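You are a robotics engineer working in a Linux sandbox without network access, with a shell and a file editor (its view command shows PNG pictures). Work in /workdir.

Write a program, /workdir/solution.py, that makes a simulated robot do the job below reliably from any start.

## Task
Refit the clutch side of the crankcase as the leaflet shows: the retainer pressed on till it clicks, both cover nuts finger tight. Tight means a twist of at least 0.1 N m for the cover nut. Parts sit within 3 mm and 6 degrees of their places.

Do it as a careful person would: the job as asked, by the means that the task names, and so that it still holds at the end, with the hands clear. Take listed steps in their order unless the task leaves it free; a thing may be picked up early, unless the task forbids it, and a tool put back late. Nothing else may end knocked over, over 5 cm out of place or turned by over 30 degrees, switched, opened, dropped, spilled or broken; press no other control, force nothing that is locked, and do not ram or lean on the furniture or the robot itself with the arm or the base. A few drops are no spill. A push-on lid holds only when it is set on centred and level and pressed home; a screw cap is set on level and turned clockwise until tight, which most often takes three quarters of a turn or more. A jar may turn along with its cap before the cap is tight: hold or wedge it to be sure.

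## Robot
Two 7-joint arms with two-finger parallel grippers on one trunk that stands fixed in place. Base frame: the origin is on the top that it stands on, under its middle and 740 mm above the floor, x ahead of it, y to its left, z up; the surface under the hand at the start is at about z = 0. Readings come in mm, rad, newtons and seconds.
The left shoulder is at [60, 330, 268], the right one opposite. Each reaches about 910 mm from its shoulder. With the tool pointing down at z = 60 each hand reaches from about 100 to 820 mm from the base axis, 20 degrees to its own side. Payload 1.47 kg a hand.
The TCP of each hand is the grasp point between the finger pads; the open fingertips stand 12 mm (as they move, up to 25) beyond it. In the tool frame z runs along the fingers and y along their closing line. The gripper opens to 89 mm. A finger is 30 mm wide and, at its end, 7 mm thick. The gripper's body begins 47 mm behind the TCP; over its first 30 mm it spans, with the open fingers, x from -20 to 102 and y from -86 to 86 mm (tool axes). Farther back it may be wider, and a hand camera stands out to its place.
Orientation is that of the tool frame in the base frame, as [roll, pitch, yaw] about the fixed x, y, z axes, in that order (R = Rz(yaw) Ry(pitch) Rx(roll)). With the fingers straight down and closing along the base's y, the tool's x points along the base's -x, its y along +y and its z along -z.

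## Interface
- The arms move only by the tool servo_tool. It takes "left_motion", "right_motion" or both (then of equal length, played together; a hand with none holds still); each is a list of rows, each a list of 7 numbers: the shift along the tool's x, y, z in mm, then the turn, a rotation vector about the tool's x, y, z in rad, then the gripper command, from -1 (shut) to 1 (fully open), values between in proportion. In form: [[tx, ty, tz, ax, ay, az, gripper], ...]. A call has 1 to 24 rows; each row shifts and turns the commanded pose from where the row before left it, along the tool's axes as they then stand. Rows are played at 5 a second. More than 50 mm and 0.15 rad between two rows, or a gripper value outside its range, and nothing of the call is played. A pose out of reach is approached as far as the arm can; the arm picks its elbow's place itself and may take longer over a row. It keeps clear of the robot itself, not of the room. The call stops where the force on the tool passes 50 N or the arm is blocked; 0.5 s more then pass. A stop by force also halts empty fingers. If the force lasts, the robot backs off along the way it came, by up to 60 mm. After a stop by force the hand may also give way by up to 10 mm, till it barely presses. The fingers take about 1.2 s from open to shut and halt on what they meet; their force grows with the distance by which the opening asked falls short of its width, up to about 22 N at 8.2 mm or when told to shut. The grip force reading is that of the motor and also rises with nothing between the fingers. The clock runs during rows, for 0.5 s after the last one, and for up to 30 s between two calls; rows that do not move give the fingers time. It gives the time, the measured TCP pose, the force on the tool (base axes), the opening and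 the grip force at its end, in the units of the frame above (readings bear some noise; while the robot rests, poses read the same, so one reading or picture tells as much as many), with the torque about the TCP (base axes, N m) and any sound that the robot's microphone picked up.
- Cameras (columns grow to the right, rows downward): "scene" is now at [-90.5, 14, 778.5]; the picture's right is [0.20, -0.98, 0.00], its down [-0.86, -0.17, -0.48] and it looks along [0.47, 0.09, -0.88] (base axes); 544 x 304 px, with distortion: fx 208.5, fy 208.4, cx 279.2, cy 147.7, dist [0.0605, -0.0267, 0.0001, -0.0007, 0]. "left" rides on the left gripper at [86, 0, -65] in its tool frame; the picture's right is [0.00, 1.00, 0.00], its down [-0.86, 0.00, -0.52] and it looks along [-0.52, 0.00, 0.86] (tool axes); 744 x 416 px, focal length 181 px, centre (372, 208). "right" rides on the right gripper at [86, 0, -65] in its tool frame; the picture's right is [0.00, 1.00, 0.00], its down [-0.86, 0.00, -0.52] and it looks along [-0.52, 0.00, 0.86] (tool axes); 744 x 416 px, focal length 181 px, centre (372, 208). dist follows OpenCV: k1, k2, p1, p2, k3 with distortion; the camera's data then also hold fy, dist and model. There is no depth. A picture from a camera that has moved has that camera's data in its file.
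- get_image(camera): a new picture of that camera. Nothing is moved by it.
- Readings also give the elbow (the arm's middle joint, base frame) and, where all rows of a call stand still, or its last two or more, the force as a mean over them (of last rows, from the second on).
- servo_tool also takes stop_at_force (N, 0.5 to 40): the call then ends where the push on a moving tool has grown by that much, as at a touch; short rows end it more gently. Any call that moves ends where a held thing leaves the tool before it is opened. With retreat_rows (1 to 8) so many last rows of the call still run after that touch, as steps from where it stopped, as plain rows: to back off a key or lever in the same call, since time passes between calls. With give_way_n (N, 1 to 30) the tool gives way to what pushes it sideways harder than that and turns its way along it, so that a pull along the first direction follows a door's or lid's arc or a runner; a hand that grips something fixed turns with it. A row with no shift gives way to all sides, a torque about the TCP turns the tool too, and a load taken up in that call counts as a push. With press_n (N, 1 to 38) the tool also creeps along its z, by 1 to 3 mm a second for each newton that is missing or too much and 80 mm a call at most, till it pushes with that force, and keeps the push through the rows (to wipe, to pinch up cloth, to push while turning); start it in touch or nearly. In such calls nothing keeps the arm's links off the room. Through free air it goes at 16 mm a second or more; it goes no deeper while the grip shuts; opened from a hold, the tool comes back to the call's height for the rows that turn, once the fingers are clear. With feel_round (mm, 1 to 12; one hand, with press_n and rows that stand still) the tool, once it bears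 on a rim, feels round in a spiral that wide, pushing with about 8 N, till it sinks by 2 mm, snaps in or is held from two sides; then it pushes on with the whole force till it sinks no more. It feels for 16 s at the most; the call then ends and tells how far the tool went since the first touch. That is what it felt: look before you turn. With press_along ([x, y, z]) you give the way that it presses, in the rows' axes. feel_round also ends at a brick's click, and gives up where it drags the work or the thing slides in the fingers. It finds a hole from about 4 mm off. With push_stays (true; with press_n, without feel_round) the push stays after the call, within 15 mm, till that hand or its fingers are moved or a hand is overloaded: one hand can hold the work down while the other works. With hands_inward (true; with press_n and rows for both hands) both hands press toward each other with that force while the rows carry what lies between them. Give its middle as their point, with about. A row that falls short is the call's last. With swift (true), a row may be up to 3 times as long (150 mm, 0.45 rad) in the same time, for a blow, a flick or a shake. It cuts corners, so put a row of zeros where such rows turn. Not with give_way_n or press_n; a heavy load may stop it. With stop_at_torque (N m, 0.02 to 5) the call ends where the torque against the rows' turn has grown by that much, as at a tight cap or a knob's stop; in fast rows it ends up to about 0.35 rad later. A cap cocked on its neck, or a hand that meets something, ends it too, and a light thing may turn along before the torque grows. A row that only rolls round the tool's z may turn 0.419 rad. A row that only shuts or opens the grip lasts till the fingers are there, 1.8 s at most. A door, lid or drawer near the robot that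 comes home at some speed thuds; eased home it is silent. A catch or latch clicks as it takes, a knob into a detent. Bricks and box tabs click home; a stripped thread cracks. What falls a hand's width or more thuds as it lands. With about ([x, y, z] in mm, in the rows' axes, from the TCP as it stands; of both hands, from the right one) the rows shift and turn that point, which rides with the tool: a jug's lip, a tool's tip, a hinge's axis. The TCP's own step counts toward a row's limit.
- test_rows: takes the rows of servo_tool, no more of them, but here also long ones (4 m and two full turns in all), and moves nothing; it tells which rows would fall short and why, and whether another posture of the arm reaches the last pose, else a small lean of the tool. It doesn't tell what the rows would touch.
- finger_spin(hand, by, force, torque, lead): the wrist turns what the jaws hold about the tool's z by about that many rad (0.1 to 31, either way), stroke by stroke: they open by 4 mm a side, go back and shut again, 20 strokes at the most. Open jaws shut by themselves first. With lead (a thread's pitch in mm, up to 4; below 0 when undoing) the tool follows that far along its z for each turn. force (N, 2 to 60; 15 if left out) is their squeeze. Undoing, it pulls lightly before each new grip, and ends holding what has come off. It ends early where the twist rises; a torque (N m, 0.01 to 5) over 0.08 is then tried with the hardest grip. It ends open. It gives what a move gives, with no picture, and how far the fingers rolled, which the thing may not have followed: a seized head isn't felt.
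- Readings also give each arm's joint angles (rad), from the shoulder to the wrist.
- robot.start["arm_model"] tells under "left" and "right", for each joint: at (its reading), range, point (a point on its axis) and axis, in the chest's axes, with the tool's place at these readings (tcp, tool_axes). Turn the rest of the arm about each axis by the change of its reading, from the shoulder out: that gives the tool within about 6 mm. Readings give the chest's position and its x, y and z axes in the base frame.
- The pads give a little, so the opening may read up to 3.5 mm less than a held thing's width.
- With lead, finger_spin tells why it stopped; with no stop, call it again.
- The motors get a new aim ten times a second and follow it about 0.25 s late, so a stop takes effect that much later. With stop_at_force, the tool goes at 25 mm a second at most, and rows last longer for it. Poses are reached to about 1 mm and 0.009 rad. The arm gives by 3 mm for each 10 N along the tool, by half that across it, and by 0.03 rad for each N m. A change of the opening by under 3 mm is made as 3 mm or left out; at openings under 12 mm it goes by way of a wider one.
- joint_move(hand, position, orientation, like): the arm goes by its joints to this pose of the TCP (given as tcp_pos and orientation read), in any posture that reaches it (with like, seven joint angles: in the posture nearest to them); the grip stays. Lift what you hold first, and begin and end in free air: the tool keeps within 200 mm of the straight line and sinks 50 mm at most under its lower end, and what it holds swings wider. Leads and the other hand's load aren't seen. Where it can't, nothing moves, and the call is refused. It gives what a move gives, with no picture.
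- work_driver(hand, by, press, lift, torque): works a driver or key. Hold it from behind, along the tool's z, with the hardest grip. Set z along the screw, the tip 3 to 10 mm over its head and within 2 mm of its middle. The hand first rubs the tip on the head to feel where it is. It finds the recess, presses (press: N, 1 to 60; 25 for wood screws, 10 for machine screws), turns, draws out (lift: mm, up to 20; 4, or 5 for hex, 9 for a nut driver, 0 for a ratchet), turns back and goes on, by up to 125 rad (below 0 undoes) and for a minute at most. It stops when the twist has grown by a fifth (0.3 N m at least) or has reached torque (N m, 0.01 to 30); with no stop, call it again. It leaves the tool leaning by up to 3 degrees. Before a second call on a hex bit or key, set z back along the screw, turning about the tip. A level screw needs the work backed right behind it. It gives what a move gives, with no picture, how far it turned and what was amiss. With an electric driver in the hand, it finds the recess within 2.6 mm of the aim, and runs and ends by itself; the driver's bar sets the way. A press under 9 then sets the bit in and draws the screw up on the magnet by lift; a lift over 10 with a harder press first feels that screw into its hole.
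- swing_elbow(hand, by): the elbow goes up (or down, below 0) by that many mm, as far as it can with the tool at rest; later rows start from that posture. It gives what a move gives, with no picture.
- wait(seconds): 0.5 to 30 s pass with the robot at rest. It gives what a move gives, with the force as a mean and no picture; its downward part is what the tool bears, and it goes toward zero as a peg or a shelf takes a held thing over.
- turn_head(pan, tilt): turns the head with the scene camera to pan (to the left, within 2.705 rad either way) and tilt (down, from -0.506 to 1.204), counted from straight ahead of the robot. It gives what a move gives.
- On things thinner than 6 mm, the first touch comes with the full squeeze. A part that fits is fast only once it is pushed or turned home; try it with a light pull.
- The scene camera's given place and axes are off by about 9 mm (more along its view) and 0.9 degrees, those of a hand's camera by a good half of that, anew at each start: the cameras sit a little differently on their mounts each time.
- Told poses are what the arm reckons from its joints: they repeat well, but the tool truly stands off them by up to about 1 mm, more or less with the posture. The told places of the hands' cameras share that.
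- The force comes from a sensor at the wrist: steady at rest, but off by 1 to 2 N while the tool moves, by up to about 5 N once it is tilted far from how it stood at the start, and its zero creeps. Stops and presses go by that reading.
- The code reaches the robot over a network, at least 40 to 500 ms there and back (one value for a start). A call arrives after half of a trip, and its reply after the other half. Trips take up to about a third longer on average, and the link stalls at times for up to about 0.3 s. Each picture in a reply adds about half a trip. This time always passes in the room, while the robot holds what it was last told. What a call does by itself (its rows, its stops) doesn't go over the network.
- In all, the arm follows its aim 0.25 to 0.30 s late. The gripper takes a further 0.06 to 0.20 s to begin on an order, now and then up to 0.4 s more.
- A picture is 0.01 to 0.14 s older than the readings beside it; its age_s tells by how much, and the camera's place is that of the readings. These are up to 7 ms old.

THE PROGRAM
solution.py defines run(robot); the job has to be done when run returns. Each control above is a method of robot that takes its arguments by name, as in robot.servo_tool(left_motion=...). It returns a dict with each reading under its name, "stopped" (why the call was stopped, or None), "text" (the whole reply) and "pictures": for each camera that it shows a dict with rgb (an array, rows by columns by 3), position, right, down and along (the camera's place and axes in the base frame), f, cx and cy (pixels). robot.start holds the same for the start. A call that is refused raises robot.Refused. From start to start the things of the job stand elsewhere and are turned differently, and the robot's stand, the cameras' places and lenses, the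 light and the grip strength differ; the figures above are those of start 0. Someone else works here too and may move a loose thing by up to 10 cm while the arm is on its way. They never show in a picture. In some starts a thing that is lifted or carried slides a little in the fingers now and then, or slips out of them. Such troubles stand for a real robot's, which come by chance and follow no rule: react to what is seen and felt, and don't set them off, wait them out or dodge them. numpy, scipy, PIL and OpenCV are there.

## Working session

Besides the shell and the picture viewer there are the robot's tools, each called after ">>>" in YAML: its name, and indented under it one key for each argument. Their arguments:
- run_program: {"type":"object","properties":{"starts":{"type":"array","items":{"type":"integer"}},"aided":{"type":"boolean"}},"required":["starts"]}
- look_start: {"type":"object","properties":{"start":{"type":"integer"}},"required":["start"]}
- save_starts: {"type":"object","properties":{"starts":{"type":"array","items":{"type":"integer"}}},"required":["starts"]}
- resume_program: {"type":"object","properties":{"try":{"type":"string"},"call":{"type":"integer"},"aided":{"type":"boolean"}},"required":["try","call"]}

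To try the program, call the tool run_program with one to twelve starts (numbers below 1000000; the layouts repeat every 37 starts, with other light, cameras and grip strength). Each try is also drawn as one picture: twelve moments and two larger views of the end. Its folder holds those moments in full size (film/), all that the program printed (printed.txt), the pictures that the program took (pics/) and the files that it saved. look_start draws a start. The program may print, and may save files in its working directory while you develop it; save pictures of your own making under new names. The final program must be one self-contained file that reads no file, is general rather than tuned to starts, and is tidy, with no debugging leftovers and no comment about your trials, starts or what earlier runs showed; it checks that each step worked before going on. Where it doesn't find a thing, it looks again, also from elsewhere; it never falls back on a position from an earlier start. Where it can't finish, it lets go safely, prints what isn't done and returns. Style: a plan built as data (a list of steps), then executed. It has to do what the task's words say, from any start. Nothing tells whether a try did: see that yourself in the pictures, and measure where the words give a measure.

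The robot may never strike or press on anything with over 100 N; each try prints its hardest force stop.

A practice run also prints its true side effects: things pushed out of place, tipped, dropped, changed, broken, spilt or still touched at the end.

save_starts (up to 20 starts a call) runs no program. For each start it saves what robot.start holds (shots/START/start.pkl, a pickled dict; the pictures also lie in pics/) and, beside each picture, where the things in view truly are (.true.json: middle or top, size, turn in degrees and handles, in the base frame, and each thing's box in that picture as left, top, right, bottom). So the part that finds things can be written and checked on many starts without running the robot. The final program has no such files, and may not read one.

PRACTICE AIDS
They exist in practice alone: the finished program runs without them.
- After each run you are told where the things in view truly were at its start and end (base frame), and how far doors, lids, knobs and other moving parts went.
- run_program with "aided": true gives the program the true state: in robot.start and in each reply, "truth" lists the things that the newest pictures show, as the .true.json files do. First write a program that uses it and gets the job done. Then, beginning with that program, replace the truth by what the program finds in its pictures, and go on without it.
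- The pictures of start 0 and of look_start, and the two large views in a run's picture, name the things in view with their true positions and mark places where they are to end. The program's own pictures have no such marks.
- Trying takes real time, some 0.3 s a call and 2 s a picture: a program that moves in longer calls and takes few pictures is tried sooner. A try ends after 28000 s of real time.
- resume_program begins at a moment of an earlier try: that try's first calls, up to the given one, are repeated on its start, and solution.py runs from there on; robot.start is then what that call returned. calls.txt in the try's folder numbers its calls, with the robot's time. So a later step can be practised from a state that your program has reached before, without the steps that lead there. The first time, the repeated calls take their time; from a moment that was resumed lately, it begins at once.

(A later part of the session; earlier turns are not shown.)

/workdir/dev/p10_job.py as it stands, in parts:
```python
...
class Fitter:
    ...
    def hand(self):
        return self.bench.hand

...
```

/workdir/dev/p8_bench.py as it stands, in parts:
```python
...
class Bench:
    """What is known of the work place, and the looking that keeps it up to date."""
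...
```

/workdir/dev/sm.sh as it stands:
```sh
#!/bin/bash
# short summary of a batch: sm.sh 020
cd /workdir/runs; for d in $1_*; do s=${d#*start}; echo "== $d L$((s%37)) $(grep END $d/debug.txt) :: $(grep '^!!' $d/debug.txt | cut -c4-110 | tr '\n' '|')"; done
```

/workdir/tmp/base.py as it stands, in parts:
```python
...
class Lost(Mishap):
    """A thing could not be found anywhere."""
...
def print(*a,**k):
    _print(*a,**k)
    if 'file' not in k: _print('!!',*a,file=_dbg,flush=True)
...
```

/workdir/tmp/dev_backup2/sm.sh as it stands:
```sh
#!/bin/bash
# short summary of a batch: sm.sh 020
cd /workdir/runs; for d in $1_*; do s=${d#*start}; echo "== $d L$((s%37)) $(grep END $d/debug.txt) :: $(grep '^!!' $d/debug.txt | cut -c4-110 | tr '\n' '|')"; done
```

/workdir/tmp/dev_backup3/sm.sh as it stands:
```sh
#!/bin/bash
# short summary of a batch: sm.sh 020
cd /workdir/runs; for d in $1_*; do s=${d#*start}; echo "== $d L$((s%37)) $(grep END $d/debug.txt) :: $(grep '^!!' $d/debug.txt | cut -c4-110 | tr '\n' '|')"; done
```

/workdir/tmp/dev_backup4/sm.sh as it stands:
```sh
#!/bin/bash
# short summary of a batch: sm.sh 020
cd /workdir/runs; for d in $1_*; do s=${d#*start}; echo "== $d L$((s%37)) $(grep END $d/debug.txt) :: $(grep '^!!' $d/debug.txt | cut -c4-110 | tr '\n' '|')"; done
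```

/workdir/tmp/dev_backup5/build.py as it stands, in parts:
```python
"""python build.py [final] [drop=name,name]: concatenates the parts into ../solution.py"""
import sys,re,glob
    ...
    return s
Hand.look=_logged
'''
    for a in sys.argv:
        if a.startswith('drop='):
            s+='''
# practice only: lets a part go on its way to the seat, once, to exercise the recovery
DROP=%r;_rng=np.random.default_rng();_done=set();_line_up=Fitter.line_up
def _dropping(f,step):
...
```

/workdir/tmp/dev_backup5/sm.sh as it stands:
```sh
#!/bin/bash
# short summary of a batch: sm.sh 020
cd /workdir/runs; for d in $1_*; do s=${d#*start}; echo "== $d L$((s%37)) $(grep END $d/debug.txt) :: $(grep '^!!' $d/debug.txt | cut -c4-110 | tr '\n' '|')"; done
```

```bash
cd /workdir; bash dev/sm.sh 037 | cut -c1-60; grep -A70 "STEP clutch drum" runs/037_start80/debug.txt | cut -c1-200 | head -90
```

```text
== 037_start101 L27 END 1614 mem 397 cpu 266 :: needle beari
== 037_start73 L36 END 1246 mem 331 cpu 160 :: needle bearin
== 037_start75 L1 END 1173 mem 319 cpu 145 :: needle bearing
== 037_start76 L2 END 1174 mem 323 cpu 225 :: needle bearing
== 037_start78 L4 END 1243 mem 333 cpu 153 :: needle bearing
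== 037_start79 L5 END 1369 mem 355 cpu 163 :: needle bearing
== 037_start80 L6 END 3138 mem 340 cpu 418 :: needle bearing
== 037_start83 L9 END 1340 mem 320 cpu 149 :: needle bearing
STEP clutch drum on the bearing 256
  inspect clutch drum 0.79 0.79 [  -0.9 -195.2   -0.3] tilt 0.0 yaw -179.5
  inspect clutch drum 0.68 0.51 [  -1.  -195.1   -0. ] tilt 0.0 yaw -179.5
  grip? cost 0.56 lean -0.00 tool [  -1.  -195.1   22. ] tilt 180.0 yaw 165.5 held [ 0.    0.   22.02] open 74.0 later 0.0
  again [0.1  0.01 0.  ] 0.58
  shut 58.0 [0.23 0.64 0.61] [-0.2  0.2  0. ]
  again [ 0.1 -0.5  0. ] 0.38
  held [-0.47  0.07 22.57]
  DROP 9 10 [ -0.6  -0.2 100.7] tilt 0.4 yaw -179.9 287
!! clutch drum on the bearing: TEST DROP
STEP clutch drum on the bearing 291
  inspect clutch drum 0.26 0.26 [ 2.9  1.7 61.8] tilt 0.0 yaw 149.3
  inspect clutch drum 0.25 0.36 [ 0.5  3.2 98.9] tilt 140.7 yaw -57.2
  raise elbow [ 0.15 -0.46 -1.    2.96 -0.23  0.41 -1.23] 726.477901744498
  raised [-0.08 -0.36 -0.65  2.96  0.18  0.41 -1.5 ] 682.4976611367701
  inspect clutch drum 0.49 0.66 [  46.1 -137.4   21. ] tilt 180.0 yaw 116.1
  inspect clutch drum 0.47 0.39 [  45.6 -136.6   22.5] tilt 180.0 yaw 134.5
  grip? cost 20.10 lean 1.15 tool [  37.9 -138.    27.1] tilt 146.1 yaw -169.8 held [-3.9  -0.    8.21] open 74.0 later inf
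  again [ 0.4   0.29 -0.87] 0.13
  shut 58.3 [1.08 0.9  1.7 ] [ 2.  -0.3  5.3]
  again [ 0.11  0.49 -0.16] 0.04
  held [-2.88 -0.18 11.03]
  set down [-120.  -137.2   31. ] tilt 82.0 yaw -169.7 stopped in row 12 (left hand): the force on the tool changed by as much as was asked; the commanded pose now lies on the row's line, as far along
  inspect clutch drum 0.02 0.02 [-119.1 -140.5   26.5] tilt 0.0 yaw -175.8
  inspect clutch drum 0.51 0.62 [-109.9 -199.2   26.1] tilt 180.0 yaw -173.8
  inspect clutch drum 0.5 0.42 [-109.9 -199.3   25.8] tilt 180.0 yaw 143.4
  grip? cost 19.96 lean 1.15 tool [-117.  -198.2   29.6] tilt 146.1 yaw 171.3 held [-3.9   0.    7.21] open 74.0 later inf
  again [ 0.07 -0.07 -0.56] 0.38
  shut 59.7 [ 0.33 -0.59 -0.13] [-0.5  0.5 -0.1]
  again [-0.45  0.55  0.48] 0.19
  held [-4.05 -0.48  6.64]
  set down [-112.3 -243.3   29.5] tilt 80.4 yaw -2.9 stopped in row 13 (left hand): the force on the tool changed by as much as was asked; the commanded pose now lies on the row's line, as far along a
  inspect clutch drum 0.02 0.02 [-108.2 -236.4    5.9] tilt 0.0 yaw -162.5
  raise elbow [-1.21 -0.52  0.54  2.81  0.36  0.83 -0.27] 548.4978234813179
  raised [-1.08 -0.49  0.41  2.82  0.26  0.81 -0.2 ] 569.4263979879142
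  inspect clutch drum 0.55 0.66 [-124.5 -179.4   26. ] tilt 180.0 yaw 118.0
  inspect clutch drum 0.54 0.49 [-124.4 -179.5   25.6] tilt 180.0 yaw 117.9
  grip? cost 19.96 lean 1.15 tool [-131.6 -178.7   29.4] tilt 146.1 yaw 173.6 held [-3.9  -0.    7.21] open 74.0 later inf
  again [-0.12  0.02 -0.15] 0.34
  shut 59.2 [-0.04  0.95  0.15] [-0.6  0.8  0.1]
  again [ 0.47 -0.63  0.15] 0.12
  held [-4.53  0.65  7.51]
  set down [-119.1 -136.1   29.8] tilt 79.7 yaw -172.1 stopped in row 12 (left hand): the force on the tool changed by as much as was asked; the commanded pose now lies on the row's line, as far along
  inspect clutch drum 0.04 0.08 [-126.7 -159.1   43.2] tilt 54.9 yaw 163.6
  inspect clutch drum 0.49 0.6 [-115.9 -187.4   25.8] tilt 180.0 yaw -172.1
  inspect clutch drum 0.53 0.55 [-115.9 -187.4   25.4] tilt 180.0 yaw 164.3
  grip? cost 19.96 lean 1.15 tool [-123.1 -186.8   29.2] tilt 146.1 yaw 175.0 held [-3.9  -0.    7.21] open 74.0 later inf
  again [-0.01 -0.02 -0.01] 0.35
  shut 59.7 [-0.06  0.26  0.14] [-0.6  0.8  0.2]
  again [ 0.18 -0.22  0.12] 0.11
  held [-4.13  0.29  6.96]
  set down [-119.6 -187.8   29. ] tilt 80.2 yaw -57.2 stopped in row 13 (left hand): the force on the tool changed by as much as was asked; the commanded pose now lies on the row's line, as far along 
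  inspect clutch drum 0.03 0.07 [-126.7 -157.9   29.5] tilt 56.6 yaw 173.5
  inspect clutch drum 0.53 0.65 [-116.7 -135.8   24.9] tilt 148.6 yaw 4.2
  inspect clutch drum 0.54 0.5 [-112.7 -137.4   25.8] tilt 180.0 yaw 114.2
  grip? cost 19.98 lean 1.15 tool [-119.8 -138.8   29.6] tilt 146.1 yaw -168.6 held [-3.9   0.    7.21] open 74.0 later inf
  again [-0.01 -0.02 -0.26] 0.3
  shut 60.0 [0.42 0.49 0.41] [-0.9  0.6 -0.3]
  again [-0.08  0.04 -0.06] 0.14
  held [-4.29  0.07  7.64]
  raise elbow [-1.79  0.92  0.81  1.89  0.37  1.22 -2.29] 811.11004876536
  raised [-1.4   0.73  0.35  1.85  0.7   1.39 -2.52] 735.4132528468881
  set down [-119.8 -188.1   29.5] tilt 79.8 yaw -17.5 stopped in row 12 (left hand): the force on the tool changed by as much as was asked; the commanded pose now lies on the row's line, as far along 
  inspect clutch drum 0.02 0.02 [-118.8 -182.1    3.9] tilt 0.0 yaw -157.8
  inspect clutch drum 0.53 0.66 [-107.1 -123.4   24.7] tilt 148.7 yaw -70.7
  inspect clutch drum 0.53 0.46 [-103.2 -125.2   25.8] tilt 180.0 yaw 114.3
  grip? cost 20.01 lean 1.15 tool [-110.  -127.7   29.6] tilt 146.1 yaw -159.9 held [-3.9   0.    7.21] open 74.0 later inf
  again [-0.05  0.   -0.17] 0.29
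  shut 59.7 [-0.35  0.39  0.41] [-0.9  0.7  0.1]
  again [ 0.51 -0.27 -0.1 ] 0.14
  held [-4.15  0.26  7.78]
  raise elbow [-1.86  1.    0.95  1.94  0.26  1.12 -2.18] 828.15767647509
  raised [-1.4   0.72  0.41  1.89  0.72  1.33 -2.51] 730.3212815875406
  set down [-119.3 -159.9   29.8] tilt 80.0 yaw -15.4 stopped in row 13 (left hand): the force on the tool changed by as much as was asked; the commanded pose now lies on the row's line, as far along 
!! clutch drum on the bearing: it could not be gripped squarely
  unwound [-0.15 -0.17 -0.    1.55  0.    1.76  0.  ]
STEP clutch drum on the bearing 704
  inspect clutch drum 0.02 0.02 [-110.4 -155.7    4.5] tilt 0.0 yaw 170.5
  inspect clutch drum 0.56 0.67 [-112.   -97.1   26. ] tilt 180.0 yaw 151.7
  inspect clutch drum 0.5 0.4 [-112.   -97.2   25.9] tilt 180.0 yaw 107.8
  grip? cost 20.05 lean 1.15 tool [-118.3 -100.9   29.7] tilt 146.1 yaw -149.4 held [-3.9  -0.    7.21] open 74.0 later inf
  again [ 0.   -0.02 -0.39] 0.25
  shut 59.7 [0.16 0.65 0.38] [-1.   0.7 -0.1]
  again [ 0.05 -0.05  0.22] 0.14
  held [-4.33  0.02  7.49]
  raise elbow [ 0.27  1.03 -0.65  1.48 -0.24  1.61  2.35] 394.7006952750818
  raised [ 0.11  0.95 -0.43  1.46 -0.41  1.66  2.47] 421.5465633132968
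  set down [-119.6 -136.1   30.5] tilt 80.7 yaw -163.1 stopped in row 12 (left hand): the force on the tool changed by as much as was asked; the commanded pose now lies on the row's line, as far along
  inspect clutch drum 0.02 0.06 [-122.3 -167.3   42.1] tilt 55.2 yaw 140.5
  inspect clutch drum 0.48 0.59 [ -99.8 -194.8   26.1] tilt 180.0 yaw 140.9
```

```bash
cd /workdir; for s in 73 101 75 76 78 79 83; do echo "== $s"; grep -E "^STEP|DROP|!!|shove |set down|inspect" runs/037_start$s/debug.txt | awk '/DROP [0-9]/{print; on=1; n=0; next} on&&/inspect/{n++; l=$0} on&&/set down|shove|!!/&&!/TEST/{print "     after",n,"inspects:",l; print; n=0} /^STEP/{ if(on&&n>0){print "     after",n,"inspects:",l; on=0}}' | cut -c1-120; done
```

```text
== 73
  DROP 17 21 [  3.6 -16.7 101.6] tilt 0.3 yaw 38.1 136
     after 7 inspects:   inspect needle bearing 0.51 0.52 [ 19.6 -40.3  59.4] tilt 87.3 yaw -173.6
  set down [ 23.8 131.9  15.6] tilt 0.7 yaw -157.6 stopped in row 6 (left hand): the force on the tool changed by as muc
     after 2 inspects:   inspect needle bearing 0.62 0.62 [ 24.1 131.8  -0.1] tilt 0.0 yaw 140.2
  DROP 16 16 [ 0.5 -0.7 80.3] tilt 0.1 yaw 120.0 318
     after 5 inspects:   inspect clutch drum 0.56 0.39 [-6.7  6.5 68. ] tilt 32.9 yaw 132.0
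  set down [108.  160.2   7.2] tilt 0.5 yaw -177.0 stopped in row 10 (left hand): the force on the tool changed by as mu
     after 2 inspects:   inspect clutch drum 0.72 0.63 [107.7 159.7  -0.2] tilt 0.5 yaw 123.5
  DROP 7 12 [-80.  -50.2  88. ] tilt 0.3 yaw -175.8 464
     after 4 inspects:   inspect rim sprocket 0.48 0.63 [-99.2 -65.7   5.2] tilt 15.7 yaw 125.0
  set down [-172.3  -64.6    3.9] tilt 0.2 yaw 150.1 stopped in row 11 (left hand): the force on the tool changed by as 
     after 2 inspects:   inspect rim sprocket 0.68 0.61 [-171.9  -65.1    0.1] tilt 0.0 yaw 149.7
  DROP 4 9 [-97.9  18.6  87.7] tilt 0.2 yaw 131.3 601
     after 3 inspects:   inspect retainer 0.63 0.54 [-113.6   31.5    0.5] tilt 0.0 yaw 131.0
== 101
  DROP 8 8 [ 0.5  0.1 93.6] tilt 0.2 yaw 165.1 192
     after 5 inspects:   inspect needle bearing 0.39 0.25 [ 26.  216.3   9.4] tilt 89.7 yaw 76.3
  shove drags [ 20.1 208.2  43.6] tilt 168.5 yaw -85.2 [-17.33 -41.53   0.  ]
     after 3 inspects:   inspect needle bearing 0.37 0.33 [ 23.7 210.6   8.2] tilt 90.5 yaw 71.8
  shove drags [ 12.4 202.7  39.8] tilt 180.0 yaw -115.2 [ -0.07 -25.     0.  ]
     after 7 inspects:   inspect needle bearing 0.27 0.17 [ 11.4 205.4   5. ] tilt 88.2 yaw 77.0
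  shove pushes [ -8.9 205.6  26.6] tilt 168.5 yaw -175.2 [23.07 -9.63  0.  ]
     after 2 inspects:   inspect needle bearing 0.39 0.43 [ 43.7 201.2   7.2] tilt 91.9 yaw 88.4
  set down [164.  132.1  20.6] tilt 177.5 yaw -122.5 stopped in row 10 (left hand): the force on the tool changed by as 
     after 2 inspects:   inspect needle bearing 0.69 0.5 [164.7 133.4  -0.4] tilt 0.0 yaw 143.4
  DROP 5 9 [-74.4  41.7  91.5] tilt 0.2 yaw -179.4 507
     after 3 inspects:   inspect clutch drum 0.69 0.62 [-136.3   75.8    0.2] tilt 0.6 yaw 177.4
  DROP 7 11 [-44.8 -71.   88.5] tilt 0.3 yaw 129.7 648
     after 3 inspects:   inspect rim sprocket 0.68 0.67 [ -58.8 -109.3   -0.1] tilt 0.0 yaw -165.4
  DROP 6 8 [ -0.5 -22.1 101.7] tilt 0.3 yaw 135.3 751
     after 3 inspects:   inspect retainer 0.61 0.49 [ -4.1 -41.9  52. ] tilt 0.0 yaw 140.8
== 75
  DROP 5 8 [-27.5 -39.5  94. ] tilt 0.4 yaw 125.2 117
     after 5 inspects:   inspect needle bearing 0.74 0.68 [-44.  -67.7   7.3] tilt 0.0 yaw 127.1
  DROP 4 10 [ -13.9 -129.9   60.6] tilt 0.2 yaw 143.3 288
     after 3 inspects:   inspect clutch drum 0.8 0.72 [  -5.1 -159.    -0.3] tilt 0.0 yaw 150.2
  DROP 14 14 [ 0.5 -0.8 94.5] tilt 0.2 yaw 120.0 400
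     after 4 inspects:   inspect rim sprocket 0.52 0.46 [-33.4 -14.8  69. ] tilt 87.3 yaw 116.4
  set down [  -4.4 -176.8   18.3] tilt 3.1 yaw 67.1 stopped in row 6 (left hand): the force on the tool changed by as mu
     after 2 inspects:   inspect rim sprocket 0.66 0.57 [  -4.  -176.4    0.3] tilt 0.0 yaw 153.2
  DROP 1 9 [-73.3 163.8  41.9] tilt 0.1 yaw 139.6 558
     after 3 inspects:   inspect retainer 0.64 0.5 [-83.3 147.4   0.2] tilt 0.0 yaw 128.8
== 76
  DROP 5 9 [51.4 48.1 85.8] tilt 0.2 yaw 157.3 107
     after 3 inspects:   inspect needle bearing 0.72 0.63 [79.2 66.4  8.7] tilt 0.0 yaw 126.6
  DROP 15 17 [-23.1   4.4 100.2] tilt 0.3 yaw 122.3 198
     after 7 inspects:   inspect clutch drum 0.69 0.54 [-101.1  241.2    0.3] tilt 0.0 yaw 157.9
!! clutch drum on the bearing: it has shifted in the fingers
     after 0 inspects:   inspect clutch drum 0.69 0.54 [-101.1  241.2    0.3] tilt 0.0 yaw 157.9
  set down [ 24.1 160.    6.4] tilt 0.2 yaw 0.2 stopped in row 9 (left hand): the force on the tool changed by as much a
     after 2 inspects:   inspect clutch drum 0.69 0.6 [ 24.2 160.7  -0.5] tilt 0.0 yaw 179.5
  DROP 2 8 [ -27.1 -114.    62. ] tilt 0.1 yaw 146.1 406
     after 4 inspects:   inspect rim sprocket 0.66 0.63 [ -26.1 -135.     0.3] tilt 0.0 yaw 150.8
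!! rim sprocket on the splines: it slipped out of the fingers
     after 4 inspects:   inspect rim sprocket 0.61 0.58 [ -25.3 -106.6   -0.1] tilt 0.0 yaw 143.3
  DROP 1 8 [  30.6 -141.3   42.5] tilt 0.1 yaw 147.0 567
     after 2 inspects:   inspect retainer 0.65 0.53 [  31.  -141.5    0.4] tilt 0.0 yaw 140.1
== 78
  DROP 10 10 [ 0.1 -1.1 94.7] tilt 0.4 yaw 119.7 122
     after 6 inspects:   inspect needle bearing 0.75 0.67 [-16.6  11.   63.3] tilt 0.0 yaw 132.6
  set down [ 80.1 132.   -0.8] tilt 0.6 yaw 89.7 stopped in row 13 (left hand): the force on the tool changed by as much
     after 2 inspects:   inspect needle bearing 0.61 0.64 [ 80.1 133.1  -0.3] tilt 0.0 yaw 110.0
  DROP 7 17 [-217.7   -7.9   46.7] tilt 0.4 yaw 125.4 279
     after 3 inspects:   inspect clutch drum 0.66 0.58 [-253.2  -35.1    7.5] tilt 15.4 yaw -178.6
  set down [-172.  -119.7   -0.1] tilt 0.4 yaw -97.3 stopped in row 12 (left hand): the force on the tool changed by as 
     after 2 inspects:   inspect clutch drum 0.74 0.71 [-172.2 -119.9    0.3] tilt 0.3 yaw 143.3
  DROP 4 9 [-27.3 -87.9  79. ] tilt 0.3 yaw 130.7 430
     after 3 inspects:   inspect rim sprocket 0.65 0.64 [ -30.9 -125.5    0.4] tilt 0.3 yaw 129.1
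!! rim sprocket on the splines: it slipped out of the fingers
     after 2 inspects:   inspect rim sprocket 0.66 0.65 [ -28.7 -122.9    0.1] tilt 0.0 yaw -171.7
  DROP 2 8 [  5.4 121.   59.7] tilt 0.0 yaw 153.0 569
     after 2 inspects:   inspect retainer 0.67 0.61 [  5.5 120.1   0.2] tilt 0.0 yaw 150.3
== 79
  DROP 11 11 [-0.1 -0.6 94. ] tilt 0.2 yaw 120.0 119
     after 3 inspects:   inspect needle bearing 0.48 0.45 [-92.2 111.5   6.5] tilt 90.8 yaw 87.7
  set down [ -88.5 -147.    21.2] tilt 168.3 yaw -59.0 stopped in row 10 (left hand): the force on the tool changed by a
     after 2 inspects:   inspect needle bearing 0.75 0.65 [ -88.4 -149.7   -0.1] tilt 0.0 yaw 146.9
  DROP 3 8 [-13.7  98.9  79.1] tilt 0.1 yaw 177.4 263
     after 3 inspects:   inspect clutch drum 0.72 0.64 [-13.8 129.8   0.1] tilt 0.0 yaw -179.5
  DROP 10 13 [-49.   12.7 101.4] tilt 0.2 yaw 122.0 362
     after 3 inspects:   inspect rim sprocket 0.36 0.4 [-112.    31.6    4.6] tilt 14.9 yaw 143.4
  set down [ -88.6 -147.4    1.1] tilt 2.1 yaw 111.3 stopped in row 12 (left hand): the force on the tool changed by as 
     after 2 inspects:   inspect rim sprocket 0.66 0.64 [ -88.3 -147.9    0. ] tilt 0.0 yaw 174.9
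  DROP 8 9 [  0.7  -1.  101.1] tilt 0.1 yaw 89.9 560
     after 4 inspects:   inspect retainer 0.41 0.59 [-26.3 -23.1  62.9] tilt 109.1 yaw 76.6
  shove pushes [-30.5   8.4  94.5] tilt 180.0 yaw 94.6 [ -0.61 -80.     0.  ]
     after 3 inspects:   inspect retainer 0.34 0.35 [-68.5 -92.9  13.6] tilt 119.3 yaw 100.7
!! retainer pressed on: it slipped out of the fingers
     after 3 inspects:   inspect retainer 0.36 0.35 [ -41.9 -111.8   -0.8] tilt 0.0 yaw 132.7
!! retainer pressed on: the fingers missed it
     after 2 inspects:   inspect retainer 0.47 0.64 [ -40.2 -115.1   10.8] tilt 108.9 yaw -113.8
  set down [ -60.8 -150.8   12.8] tilt 45.2 yaw 106.4 stopped in row 11 (left hand): the force on the tool changed by as
     after 2 inspects:   inspect retainer 0.59 0.47 [ -61.  -157.3    0.7] tilt 0.4 yaw 133.2
== 83
  DROP 4 10 [-114.6   54.5   79.1] tilt 0.1 yaw 122.5 120
     after 3 inspects:   inspect needle bearing 0.55 0.51 [-143.5   67.5   10. ] tilt 0.0 yaw 148.9
  DROP 2 17 [-40.9 196.9  66.8] tilt 0.1 yaw 163.3 243
     after 2 inspects:   inspect clutch drum 0.7 0.6 [-47.3 198.    0.6] tilt 0.0 yaw 163.3
  DROP 6 10 [ 25.6 -69.5  88.9] tilt 0.2 yaw 131.7 338
     after 4 inspects:   inspect rim sprocket 0.62 0.55 [ 38.5 -89.9   0.6] tilt 0.0 yaw 137.0
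  DROP 8 8 [-0.6  0.7 94.3] tilt 0.3 yaw 120.0 491
     after 4 inspects:   inspect retainer 0.7 0.68 [-15.1 -49.3  62.4] tilt 177.5 yaw -135.6
  set down [ -33.7 -152.8   22.5] tilt 80.9 yaw 150.8 stopped in row 8 (left hand): the force on the tool changed by as 
     after 2 inspects:   inspect retainer 0.7 0.78 [ -26.5 -134.5   11.2] tilt 177.8 yaw 136.0
  set down [ -33.2 -153.3   23. ] tilt 77.3 yaw -25.7 stopped in row 9 (left hand): the force on the tool changed by as 
     after 2 inspects:   inspect retainer 0.43 0.42 [ -29.9 -148.1    3.7] tilt 0.0 yaw 134.2
!! retainer pressed on: the fingers missed it
     after 2 inspects:   inspect retainer 0.51 0.68 [ -32.7 -150.    11.3] tilt 108.8 yaw 170.9
  set down [ -33.5 -150.4   10.5] tilt 37.2 yaw 149.4 stopped in row 11 (left hand): the force on the tool changed by as
     after 2 inspects:   inspect retainer 0.6 0.52 [ -34.3 -153.8    0.2] tilt 0.3 yaw 136.5
```

```bash
cd /workdir/dev; python - <<'E'
s=open('build.py').read()
s=s.replace("""Hand.look=_logged
""","""Hand.look=_logged
_locate=Bench.locate
def _capped(b,step):
    if b.hand.reply['time']>2300: raise Lost('PRACTICE TIME CAP')
    return _locate(b,step)
Bench.locate=_capped
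""")
open('build.py','w').write(s)
E
python build.py drop=plate,cover
```

```text
2100 lines
```

>>> run_program:
  starts: [74,81,82,84,85,86,88,89]

```text
start 74: the program ran to its end; ended at 917 s after 447 calls; force stops 0; side effects: none; picture: runs/038_start74/film.png
truly, at the start (base frame, mm): needle bearing middle [210.0, 331.0, 7.0], turned -91.0 degrees; clutch drum middle [252.0, 455.0, 13.0], turned -125.0 degrees; rim sprocket middle [525.0, 255.0, 4.0], turned 107.0 degrees; steel side plate middle [180.0, 151.0, 23.0], turned -148.0 degrees; sprocket cover middle [302.0, 41.0, 18.0], turned -155.0 degrees; push-on retainer middle [610.0, 530.0, 15.0], turned 158.0 degrees; cover nut middle [279.0, 397.0, 6.0], turned -136.0 degrees; clutch leaflet middle [688.0, 138.0, 133.0], turned -135.0 degrees; square parts board middle [576.0, 444.0, 8.0], turned -150.0 degrees
truly, at the end (base frame, mm): clutch drum middle [395.0, 319.0, 68.0], turned -135.0 degrees; rim sprocket middle [396.0, 320.0, 73.0], turned 106.0 degrees; steel side plate middle [331.0, 255.0, 71.0], turned -135.0 degrees; sprocket cover middle [428.0, 112.0, 16.0], turned -132.0 degrees; push-on retainer middle [395.0, 320.0, 86.0], turned 132.0 degrees; cover nut middle [132.0, -93.0, 6.0], turned 39.0 degrees
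side plate on the studs: TEST DROP
cover on the studs: TEST DROP
cover on the studs: the cover is nowhere to be seen
cover on the studs: the cover is nowhere to be seen
Not done: cover on the studs; first cover nut tight; second cover nut tight

start 81: the program ran to its end; ended at 851 s after 443 calls; force stops 0; side effects: none; picture: runs/038_start81/film.png
truly, at the start (base frame, mm): needle bearing middle [415.0, 251.0, 15.0], turned 136.0 degrees; clutch drum middle [645.0, 594.0, 21.0], turned 141.0 degrees; rim sprocket middle [494.0, 246.0, 4.0], turned 112.0 degrees; steel side plate middle [227.0, 191.0, 23.0], turned -147.0 degrees; sprocket cover middle [325.0, 7.0, 18.0], turned 16.0 degrees; push-on retainer middle [461.0, 585.0, 15.0], turned -84.0 degrees; cover nut middle [439.0, 171.0, 6.0], turned -116.0 degrees; cover nut middle [278.0, 362.0, 6.0], turned 11.0 degrees; narrow parts board middle [190.0, 167.0, 11.0], turned -147.0 degrees; square parts board middle [541.0, 622.0, 8.0], turned -134.0 degrees
truly, at the end (base frame, mm): clutch drum middle [465.0, 390.0, 68.0], turned -136.0 degrees; rim sprocket middle [466.0, 390.0, 73.0], turned 105.0 degrees; steel side plate middle [402.0, 326.0, 71.0], turned -135.0 degrees; sprocket cover middle [505.0, 138.0, 16.0], turned -137.0 degrees; push-on retainer middle [465.0, 390.0, 86.0], turned -97.0 degrees; cover nut middle [439.0, 171.0, 6.0], turned -116.0 degrees
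side plate on the studs: TEST DROP
cover on the studs: TEST DROP
cover on the studs: the cover is nowhere to be seen
cover on the studs: the cover is nowhere to be seen
Not done: cover on the studs; first cover nut tight; second cover nut tight

start 82: the program ran to its end; ended at 994 s after 499 calls; force stops 0; side effects: none; picture: runs/038_start82/film.png
truly, at the start (base frame, mm): needle bearing middle [302.0, 466.0, 7.0], turned -66.0 degrees; clutch drum middle [677.0, 437.0, 23.0], turned 69.0 degrees; rim sprocket middle [590.0, 390.0, 14.0], turned -171.0 degrees; steel side plate middle [165.0, 171.0, 23.0], turned -158.0 degrees; sprocket cover middle [212.0, 12.0, 18.0], turned -134.0 degrees; push-on retainer middle [523.0, 180.0, 5.0], turned -175.0 degrees; cover nut middle [277.0, -59.0, 6.0], turned -111.0 degrees; cover nut middle [75.0, 156.0, 16.0], turned 177.0 degrees; clutch leaflet middle [649.0, 71.0, 133.0], turned -133.0 degrees; square parts board middle [607.0, 461.0, 8.0], turned -124.0 degrees
truly, at the end (base frame, mm): clutch drum middle [395.0, 319.0, 68.0], turned 43.0 degrees; rim sprocket middle [395.0, 319.0, 73.0], turned 164.0 degrees; steel side plate middle [331.0, 256.0, 71.0], turned -137.0 degrees; sprocket cover middle [438.0, 125.0, 16.0], turned 158.0 degrees; push-on retainer middle [395.0, 320.0, 86.0], turned 170.0 degrees; cover nut middle [277.0, -59.0, 6.0], turned -111.0 degrees; cover nut middle [70.0, 156.0, 16.0], turned 177.0 degrees
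side plate on the studs: TEST DROP
side plate on the studs: the fingers missed it
cover on the studs: TEST DROP
cover on the studs: the cover is nowhere to be seen
cover on the studs: the cover is nowhere to be seen
Not done: cover on the studs; first cover nut tight; second cover nut tight

start 84: the program ran to its end; ended at 1316 s after 499 calls; force stops 0; side effects: none; picture: runs/038_start84/film.png
truly, at the start (base frame, mm): needle bearing middle [372.0, 495.0, 7.0], turned -97.0 degrees; clutch drum middle [500.0, 622.0, 13.0], turned -76.0 degrees; rim sprocket middle [738.0, 455.0, 4.0], turned 91.0 degrees; steel side plate middle [181.0, 109.0, 23.0], turned -138.0 degrees; sprocket cover middle [206.0, -63.0, 18.0], turned 33.0 degrees; push-on retainer middle [472.0, 201.0, 5.0], turned -44.0 degrees; cover nut middle [213.0, 306.0, 6.0], turned -79.0 degrees; cover nut middle [-68.0, 146.0, 6.0], turned -91.0 degrees; clutch leaflet middle [624.0, 87.0, 133.0], turned -144.0 degrees; square parts board middle [554.0, 457.0, 8.0], turned -135.0 degrees; narrow parts board middle [148.0, 79.0, 11.0], turned -138.0 degrees
truly, at the end (base frame, mm): sprocket cover middle [370.0, 293.0, 89.0], turned -135.0 degrees; cover nut middle [345.0, 270.0, 101.0], turned -123.0 degrees; cover nut middle [317.0, 242.0, 101.0], turned 55.0 degrees; narrow parts board middle [149.0, 78.0, 11.0], turned -139.0 degrees; clutch leaflet middle [624.0, 87.0, 133.0], turned -144.0 degrees; square parts board middle [554.0, 457.0, 8.0], turned -135.0 degrees
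side plate on the studs: TEST DROP
cover on the studs: TEST DROP
cover on the studs: it is no longer where it was
first cover nut tight: TEST DROP
second cover nut tight: TEST DROP
All is fitted and checked.

start 85: the program ran to its end; ended at 814 s after 445 calls; force stops 0; side effects: none; picture: runs/038_start85/film.png
truly, at the start (base frame, mm): needle bearing middle [437.0, 540.0, 7.0], turned 163.0 degrees; clutch drum middle [644.0, 327.0, 13.0], turned 7.0 degrees; rim sprocket middle [713.0, 486.0, 14.0], turned 145.0 degrees; steel side plate middle [301.0, 452.0, 23.0], turned -100.0 degrees; sprocket cover middle [320.0, 33.0, 18.0], turned -134.0 degrees; push-on retainer middle [532.0, 723.0, 5.0], turned -70.0 degrees; cover nut middle [163.0, 243.0, 6.0], turned 8.0 degrees; cover nut middle [309.0, 187.0, 6.0], turned -133.0 degrees; narrow parts board middle [294.0, 409.0, 11.0], turned -100.0 degrees; square parts board middle [733.0, 531.0, 8.0], turned -144.0 degrees
truly, at the end (base frame, mm): clutch drum middle [537.0, 461.0, 68.0], turned 45.0 degrees; rim sprocket middle [537.0, 461.0, 73.0], turned 165.0 degrees; steel side plate middle [388.0, 480.0, 1.0], turned -99.0 degrees; sprocket cover middle [320.0, 33.0, 18.0], turned -134.0 degrees; push-on retainer middle [536.0, 461.0, 86.0], turned -97.0 degrees; cover nut middle [309.0, 187.0, 6.0], turned -133.0 degrees
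clutch drum on the bearing: it slipped out of the fingers
side plate on the studs: TEST DROP
side plate on the studs: the fingers missed it
side plate on the studs: the fingers missed it
side plate on the studs: the fingers missed it
side plate on the studs: the fingers missed it
side plate on the studs: the fingers missed it
side plate on the studs: the fingers missed it
side plate on the studs: something is in the fingers' way
Not done: side plate on the studs; cover on the studs; first cover nut tight; second cover nut tight

start 86: the program ran to its end; ended at 1228 s after 450 calls; force stops 0; side effects: none; picture: runs/038_start86/film.png
truly, at the start (base frame, mm): needle bearing middle [707.0, 521.0, 17.0], turned 41.0 degrees; clutch drum middle [444.0, 617.0, 13.0], turned -39.0 degrees; rim sprocket middle [406.0, 520.0, 4.0], turned 121.0 degrees; steel side plate middle [190.0, 234.0, 23.0], turned -111.0 degrees; sprocket cover middle [434.0, -10.0, 18.0], turned 0.0 degrees; push-on retainer middle [756.0, 511.0, 15.0], turned -58.0 degrees; cover nut middle [231.0, 375.0, 6.0], turned -56.0 degrees; cover nut middle [413.0, 155.0, 6.0], turned -169.0 degrees; clutch leaflet middle [702.0, 249.0, 133.0], turned -131.0 degrees; square parts board middle [667.0, 538.0, 8.0], turned -131.0 degrees; narrow parts board middle [175.0, 193.0, 11.0], turned -111.0 degrees
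truly, at the end (base frame, mm): sprocket cover middle [441.0, 364.0, 89.0], turned -135.0 degrees; cover nut middle [416.0, 341.0, 101.0], turned 74.0 degrees; cover nut middle [387.0, 313.0, 101.0], turned -109.0 degrees; narrow parts board middle [175.0, 193.0, 11.0], turned -111.0 degrees; clutch leaflet middle [705.0, 247.0, 133.0], turned -129.0 degrees; square parts board middle [667.0, 538.0, 8.0], turned -131.0 degrees
side plate on the studs: TEST DROP
cover on the studs: TEST DROP
first cover nut tight: TEST DROP
second cover nut tight: TEST DROP
All is fitted and checked.

start 88: the program ran to its end; ended at 779 s after 412 calls; force stops 0; side effects: none; picture: runs/038_start88/film.png
truly, at the start (base frame, mm): needle bearing middle [706.0, 426.0, 7.0], turned 35.0 degrees; clutch drum middle [410.0, 538.0, 13.0], turned -27.0 degrees; rim sprocket middle [771.0, 447.0, 4.0], turned 173.0 degrees; steel side plate middle [244.0, 324.0, 23.0], turned -111.0 degrees; sprocket cover middle [367.0, 33.0, 18.0], turned 152.0 degrees; push-on retainer middle [333.0, 428.0, 5.0], turned 60.0 degrees; cover nut middle [427.0, 255.0, 14.0], turned 31.0 degrees; cover nut middle [177.0, 145.0, 6.0], turned -73.0 degrees; square parts board middle [624.0, 528.0, 8.0], turned -135.0 degrees; narrow parts board middle [229.0, 283.0, 11.0], turned -111.0 degrees
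truly, at the end (base frame, mm): clutch drum middle [466.0, 391.0, 68.0], turned -16.0 degrees; rim sprocket middle [466.0, 390.0, 73.0], turned 164.0 degrees; steel side plate middle [545.0, 649.0, 1.0], turned -129.0 degrees; sprocket cover middle [367.0, 33.0, 18.0], turned 152.0 degrees; push-on retainer middle [465.0, 390.0, 86.0], turned 61.0 degrees; cover nut middle [177.0, 145.0, 6.0], turned -73.0 degrees
side plate on the studs: TEST DROP
side plate on the studs: it does not go on
side plate on the studs: it slipped out of the fingers
side plate on the studs: the fingers missed it
side plate on the studs: the fingers missed it
side plate on the studs: the fingers missed it
side plate on the studs: the fingers missed it
side plate on the studs: the fingers missed it
side plate on the studs: the fingers missed it
Not done: side plate on the studs; cover on the studs; first cover nut tight; second cover nut tight

start 89: the program ran to its end; ended at 1068 s after 482 calls; force stops 0; side effects: none; picture: runs/038_start89/film.png
truly, at the start (base frame, mm): needle bearing middle [570.0, 218.0, 7.0], turned 1.0 degrees; clutch drum middle [430.0, 586.0, 18.0], turned -115.0 degrees; rim sprocket middle [525.0, 427.0, 14.0], turned 71.0 degrees; steel side plate middle [154.0, 197.0, 23.0], turned -155.0 degrees; sprocket cover middle [193.0, -97.0, 18.0], turned 43.0 degrees; push-on retainer middle [307.0, 390.0, 5.0], turned -7.0 degrees; cover nut middle [459.0, 156.0, 6.0], turned 102.0 degrees; cover nut middle [228.0, 305.0, 6.0], turned 55.0 degrees; clutch leaflet middle [558.0, 6.0, 133.0], turned -138.0 degrees; square parts board middle [520.0, 520.0, 8.0], turned -113.0 degrees
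truly, at the end (base frame, mm): clutch drum middle [395.0, 320.0, 68.0], turned -75.0 degrees; rim sprocket middle [395.0, 321.0, 73.0], turned 43.0 degrees; steel side plate middle [368.0, 43.0, 1.0], turned 162.0 degrees; sprocket cover middle [193.0, -97.0, 18.0], turned 43.0 degrees; push-on retainer middle [395.0, 320.0, 86.0], turned -34.0 degrees; cover nut middle [459.0, 156.0, 6.0], turned 102.0 degrees; cover nut middle [228.0, 305.0, 6.0], turned 55.0 degrees
rim sprocket on the splines: it slipped out of the fingers
side plate on the studs: the seat is out of reach with this grip
side plate on the studs: the fingers missed it
side plate on the studs: the fingers missed it
side plate on the studs: the fingers missed it
side plate on the studs: the fingers missed it
side plate on the studs: the fingers missed it
side plate on the studs: the fingers missed it
side plate on the studs: the fingers missed it
Not done: side plate on the studs; cover on the studs; first cover nut tight; second cover nut tight
```

```bash
cd /workdir; for s in 89 85 88 82; do echo "== $s"; awk '/^STEP side/{on=1} /^STEP cover/{on=0} on' runs/038_start$s/debug.txt | grep -v "raise" | cut -c1-190 | head -34; done
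```

```text
== 89
STEP side plate on the studs 584
  inspect side plate 0.87 0.87 [255.4 -83.6  23. ] tilt 0.5 yaw -19.8
  inspect side plate 0.86 0.86 [255.5 -83.6  22.5] tilt 1.6 yaw -19.9
  grip? cost 4.67 lean 0.75 tool [261.6 -85.8  37.7] tilt 137.0 yaw 160.1 held [-5.68  0.   15.52] open 64.5 later 1.8
  again [0.87 0.83 0.  ] 0.87
  shut 50.0 [0.62 0.36 0.43] [-1.8 -1.3  0.7]
  again [0.17 0.29 0.  ] 0.86
  held [-6.14  0.1  15.55]
!! side plate on the studs: the seat is out of reach with this grip
  set down [219.6 132.9  12.5] tilt 0.2 yaw -15.3 stopped in row 8 (left hand): the force on the tool changed by as much as was asked; the commanded pose now lies on the row's line, as far a
STEP side plate on the studs 641
  inspect side plate 0.81 0.85 [218.6 132.8   0.9] tilt 1.0 yaw -15.5
  inspect side plate 0.8 0.78 [218.7 132.3  -0.4] tilt 1.2 yaw -15.4
  grip? cost 2.60 lean -0.00 tool [218.7 132.3  20.4] tilt 180.0 yaw 164.6 held [ 0.    0.   20.79] open 64.5 later 0.2
  again [-0.06  0.1   0.  ] 0.82
  press 3 {} [218.5 132.1  19.5] tilt 179.8 yaw 164.9 None []
  press 3 {} [217.9 133.2  26.2] tilt 179.4 yaw 165.0 stopped in row 1 (left hand): the held thing left the tool; the commanded pose is now the measured one []
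  shut 0.0 [ 1.04 -0.51  4.92] [-0.8  1.   5.8]
!! side plate on the studs: the fingers missed it
  unwound [ 0.04 -0.17 -0.01  1.55 -0.    1.76  0.  ]
STEP side plate on the studs 690
  inspect side plate 0.77 0.81 [220.2 134.5   0.7] tilt 0.8 yaw -24.2
  inspect side plate 0.81 0.74 [220.1 134.6   0.6] tilt 0.6 yaw -24.0
  grip? cost 3.49 lean -0.00 tool [220.1 134.6  21.4] tilt 180.0 yaw 156.0 held [ 0.    0.   20.79] open 64.5 later 0.2
  again [ 0.52 -0.04  0.  ] 0.82
  press 3 {} [219.4 135.6  20.1] tilt 179.8 yaw 156.3 None []
  press 3 {} [219.6 135.6  26.1] tilt 179.8 yaw 156.2 None []
  shut 0.0 [ 0.54 -0.43  4.76] [-1.1  0.9  3.6]
!! side plate on the studs: the fingers missed it
  unwound [ 0.07 -0.17 -0.03  1.55 -0.01  1.76  0.  ]
STEP side plate on the studs 738
  inspect side plate 0.31 0.49 [223.5 147.6   4.9] tilt 23.8 yaw 162.9
  inspect side plate 0.22 0.22 [224.2 141.6   0.3] tilt 0.4 yaw 151.2
  inspect side plate 0.82 0.82 [226.3 149.5   0.7] tilt 0.6 yaw -28.7
== 85
STEP side plate on the studs 341
  inspect side plate 0.86 0.86 [ 171.3 -160.3   22.2] tilt 0.2 yaw 35.3
  inspect side plate 0.88 0.88 [ 171.5 -160.3   21.8] tilt 1.1 yaw 35.3
  grip? cost 1.29 lean -0.00 tool [ 171.5 -160.3   41.6] tilt 180.0 yaw -144.7 held [ 0.    0.   19.79] open 64.5 later 0.6
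  again [ 0.16 -0.01  0.  ] 0.82
  shut 50.7 [-0.11  0.43  0.52] [0.2 0.3 0. ]
  again [0.01 0.56 0.  ] 0.79
  held [-0.09 -0.06 20.31]
  DROP 3 9 [ 140.8 -121.3   72.8] tilt 0.2 yaw 24.9 373
!! side plate on the studs: TEST DROP
STEP side plate on the studs 377
  inspect side plate 0.83 0.87 [ 142.4 -120.4    6.9] tilt 15.6 yaw 42.7
  inspect side plate 0.85 0.84 [ 142.6 -120.3    6.8] tilt 16.0 yaw 42.6
  grip? cost 8.14 lean -0.00 tool [ 135.3 -118.5   28.9] tilt 164.0 yaw -137.4 held [-5.    0.   22.79] open 57.5 later 0.0
  again [-0.01  0.1  -0.04] 0.86
  touched 4.169980569889685 [0.2 0.7 0.1] spare 1
  press 3 {} [ 134.8 -118.1   32.7] tilt 164.1 yaw -137.3 None []
  press 3 {} [ 135.  -118.1   31.7] tilt 164.0 yaw -137.7 None []
  shut 0.0 [ 0.62 -0.21  2.77] [-0.4  0.4  2.9]
!! side plate on the studs: the fingers missed it
  unwound [-0.22 -0.17 -0.04  1.55 -0.01  1.76  0.01]
STEP side plate on the studs 418
  inspect side plate 0.81 0.85 [ 146.9 -124.8    7. ] tilt 16.8 yaw 40.8
  inspect side plate 0.86 0.86 [ 146.7 -125.     6.9] tilt 16.8 yaw 40.8
  grip? cost 8.54 lean -0.00 tool [ 142.8 -119.7   28.7] tilt 163.2 yaw -139.2 held [ 0.    0.   22.79] open 57.5 later 0.0
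  again [-0.07  0.11 -0.18] 0.86
  touched 2.8792256362544 [ 0.2  0.4 -0.1] spare 1
  press 3 {} [ 141.7 -118.6   30.3] tilt 163.6 yaw -139.1 None []
  press 3 {} [ 142.5 -119.1   31.5] tilt 163.6 yaw -139.1 None []
  shut 0.0 [ 0.79 -0.38  2.98] [0.1 0.4 3.6]
!! side plate on the studs: the fingers missed it
  unwound [-0.26 -0.17 -0.01  1.55  0.    1.76 -0.  ]
STEP side plate on the studs 463
  inspect side plate 0.72 0.85 [ 154.2 -132.5    8. ] tilt 17.3 yaw 41.1
== 88
STEP side plate on the studs 270
  inspect side plate 0.81 0.85 [ 202.  -109.7   22.6] tilt 0.9 yaw 24.5
  inspect side plate 0.84 0.82 [ 202.1 -110.1   22.1] tilt 1.2 yaw 24.4
  grip? cost 4.42 lean -0.30 tool [ 197.3 -112.2   40.1] tilt 162.8 yaw -155.6 held [ 0.3   0.   18.74] open 64.5 later 2.6
  again [0.39 0.98 0.  ] 0.72
  shut 50.7 [0.08 0.33 0.59] [-1.2 -0.5  4.5]
  again [-0.18 -0.94  0.  ] 0.68
  held [-1.1   0.16 19.92]
  DROP 2 8 [183.4 -91.6  76.2] tilt 0.1 yaw 20.6 300
!! side plate on the studs: TEST DROP
STEP side plate on the studs 303
  inspect side plate 0.37 0.41 [185.3 -96.4  39.8] tilt 26.9 yaw -165.1
  inspect side plate 0.28 0.3 [193.2 -94.   22.4] tilt 0.6 yaw 26.6
  inspect side plate 0.81 0.85 [ 201.5 -110.3   22.5] tilt 0.9 yaw 25.7
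  inspect side plate 0.8 0.77 [ 201.8 -110.6   22. ] tilt 1.2 yaw 25.6
  grip? cost 4.46 lean -0.30 tool [ 197.1 -112.9   40. ] tilt 162.8 yaw -154.4 held [ 0.3   0.   18.74] open 64.5 later 2.6
  again [0.69 1.35 0.  ] 0.7
  shut 51.2 [0.65 0.36 0.76] [0.2 0.1 0.5]
  again [-0.24 -1.29  0.  ] 0.67
  held [-1.18  0.21 19.74]
  hover slid [-0.76 -0.02  0.92] [-0.55  0.45 -0.07] 0.19 case [0.13 0.08 0.  ] 0.41 open 49.6
  lowered [ 89.6  -0.8 103.6] tilt 0.5 yaw 0.1 True
  press 8 {'feel_round': 3} [ 86.1  -0.5 103.5] tilt 0.5 yaw -0.9 None ['the left tool went since the first touch: [2.3, 2.2, -0.1]']
  lowered [ 87.   -0.1 103.5] tilt 0.9 yaw -0.1 True
  press 10 {'feel_round': 4} [ 88.4   0.5 103.2] tilt 0.8 yaw 0.5 None ['the left tool went since the first touch: [-0.6, -1.1, -0.1]']
  lowered [ 89.8  -0.7 103. ] tilt 0.9 yaw 0.3 True
  press 12 {'feel_round': 5} [ 92.2   4.3 102.9] tilt 0.8 yaw 0.1 None ['the left tool went since the first touch: [1.8, -5.0, -0.2]']
  lowered [ 92.5   4.4 101.7] tilt 0.9 yaw 0.1 True
!! side plate on the studs: it does not go on
!! side plate on the studs: it slipped out of the fingers
  unwound [-0.14 -0.17 -0.    1.55  0.    1.76  0.  ]
STEP side plate on the studs 436
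  inspect side plate 0.27 0.3 [-207.2 -180.5   -2.8] tilt 0.1 yaw 14.4
  inspect side plate 0.22 0.27 [-208.  -179.6   -0.8] tilt 2.0 yaw 14.4
== 82
STEP side plate on the studs 281
  inspect side plate 0.84 0.88 [266.9 -55.   22.2] tilt 1.0 yaw -23.4
  inspect side plate 0.86 0.85 [266.7 -55.4  21.7] tilt 1.1 yaw -23.5
  grip? cost 4.92 lean 0.30 tool [261.9 -53.3  39.7] tilt 162.8 yaw -23.5 held [-0.3   0.   18.74] open 64.5 later 2.8
  again [-0.19 -0.03  0.  ] 0.87
  shut 50.8 [ 0.1  -0.09  0.79] [-0.2 -0.2  0. ]
  again [ 0.   -0.19  0.  ] 0.85
  held [-0.49 -0.03 19.59]
  DROP 7 10 [143.3  -0.1 118.3] tilt 0.3 yaw -6.1 320
!! side plate on the studs: TEST DROP
STEP side plate on the studs 323
  inspect side plate 0.2 0.24 [143.8  12.9  71.8] tilt 21.5 yaw -23.9
  inspect side plate 0.83 0.87 [188.2  25.1   7. ] tilt 8.5 yaw -0.7
  inspect side plate 0.88 0.89 [188.2  25.1   7. ] tilt 9.0 yaw -0.8
  grip? cost 5.22 lean -0.00 tool [196.4  25.4  26.8] tilt 171.0 yaw -0.8 held [-5.    0.   20.79] open 64.5 later 0.4
  again [-0.06  0.02 -0.11] 0.87
  press 3 {} [196.1  25.5  26. ] tilt 170.8 yaw -0.6 None []
  press 3 {} [196.   25.4  31.4] tilt 170.9 yaw -0.9 None []
  shut 0.0 [0.32 0.26 4.78] [-0.5 -0.5  3.6]
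!! side plate on the studs: the fingers missed it
  unwound [ 0.01 -0.17  0.02  1.54  0.01  1.76 -0.01]
STEP side plate on the studs 378
  inspect side plate 0.81 0.85 [188.2  28.4   7.9] tilt 6.5 yaw 1.3
  inspect side plate 0.81 0.75 [188.2  28.2   6.6] tilt 7.9 yaw 1.1
  grip? cost 7.22 lean 0.15 tool [198.1  28.6  26.5] tilt 179.1 yaw 1.2 held [-10.15   0.    19.78] open 64.5 later 1.2
  again [-0.12 -0.19  0.29] 0.87
  press 3 {} [198.5  28.7  21.4] tilt 179.6 yaw 0.9 None []
  press 3 {} [198.5  28.9  23.1] tilt 179.8 yaw 1.0 None []
  shut 48.8 [ 0.37 -0.1  -3.53] [-0.9 -1.9  2.4]
  again [-0.19  0.47  0.55] 0.61
  held [-10.05   0.5   15.95]
  hover slid [-0.81 -1.02  0.24] [0.17 0.34 2.61] 0.62 case [ 0.41 -0.34  0.  ] 0.62 open 48.8
  lowered [89.7  0.1 77.8] tilt 0.3 yaw -0.1 True
  check [89.6  0.2 70. ] tilt 0.0 yaw -1.3 0.41 proud -0.5 32.5
```

```bash
cd /workdir; for s in 74 81 82; do echo "== $s"; awk '/^STEP cover/{on=1} on' runs/038_start$s/debug.txt | grep -E "DROP|inspect" | cut -c1-190 | head -9; done; python - <<'E'
import cv2,glob,numpy as np
ims=[]
for s in (74,81,82):
    f=sorted(glob.glob('/workdir/runs/038_start%d/film/*'%s));print([x.split('/')[-1] for x in f][-4:])
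    ims.append(cv2.imread(f[-1]))
print([i.shape for i in ims])
cv2.imwrite('/workdir/tmp/a.png',np.hstack(ims))
E
```

```text
== 74
  inspect cover 0.79 0.79 [227.5 144.5   1.1] tilt 0.3 yaw -20.1
  inspect cover 0.81 0.73 [227.5 144.7   0.8] tilt 0.2 yaw -20.0
  DROP 9 13 [ 47.   54.1 118.9] tilt 0.1 yaw -5.8 489
!! cover on the studs: TEST DROP
  inspect cover 0.06 0.1 [105.2  24.4  26.9] tilt 6.6 yaw 80.6
  inspect cover 0.29 0.33 [ 86.6 169.4  12.5] tilt 7.1 yaw 4.1
  inspect cover 0.36 0.41 [ 85.7 170.8  14.5] tilt 6.1 yaw 3.2
  inspect cover 0.31 0.35 [ 85.9 169.5  11.4] tilt 5.1 yaw 3.7
  inspect cover 0.35 0.38 [ 85.6 171.   14.7] tilt 5.9 yaw 2.7
== 81
  inspect cover 0.74 0.74 [401.5 155.3   1.8] tilt 0.6 yaw 150.6
  inspect cover 0.73 0.63 [401.6 155.3   1.5] tilt 0.1 yaw 150.5
  DROP 26 30 [ 30.9  38.1 118.8] tilt 0.1 yaw -22.6 456
!! cover on the studs: TEST DROP
  inspect cover 0.07 0.11 [ 2.7 10.5 62.6] tilt 11.4 yaw 13.3
  inspect cover 0.3 0.34 [115.  211.1  16. ] tilt 5.9 yaw -3.2
  inspect cover 0.34 0.36 [115.2 211.   16.2] tilt 6.2 yaw -3.1
  inspect cover 0.29 0.33 [114.9 210.2  15.7] tilt 6.0 yaw -3.0
  inspect cover 0.34 0.38 [115.9 209.6  12.2] tilt 5.9 yaw -3.3
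== 82
  inspect cover 0.75 0.75 [310.   88.6   1.7] tilt 0.2 yaw 0.9
  inspect cover 0.79 0.75 [309.9  89.1   1.2] tilt 0.1 yaw 1.1
  DROP 11 14 [ 42.1  36.1 118.7] tilt 0.2 yaw 0.1 472
!! cover on the studs: TEST DROP
  inspect cover 0.06 0.1 [25.1 22.4 79.4] tilt 13.4 yaw 1.1
  inspect cover 0.31 0.35 [ 93.6 203.4  16.1] tilt 6.3 yaw -67.1
  inspect cover 0.37 0.39 [ 93.1 202.7  13.9] tilt 5.1 yaw -67.0
  inspect cover 0.31 0.35 [ 93.4 202.7  15.7] tilt 5.9 yaw -67.0
  inspect cover 0.34 0.36 [ 93.9 202.7  15.7] tilt 5.9 yaw -67.4
['08_472s.png', '09_601s.png', '10_851s.png', '11_917s.png']
['08_383s.png', '09_535s.png', '10_699s.png', '11_851s.png']
['08_575s.png', '09_795s.png', '10_885s.png', '11_994s.png']
[(400, 640, 3), (400, 640, 3), (400, 640, 3)]
```

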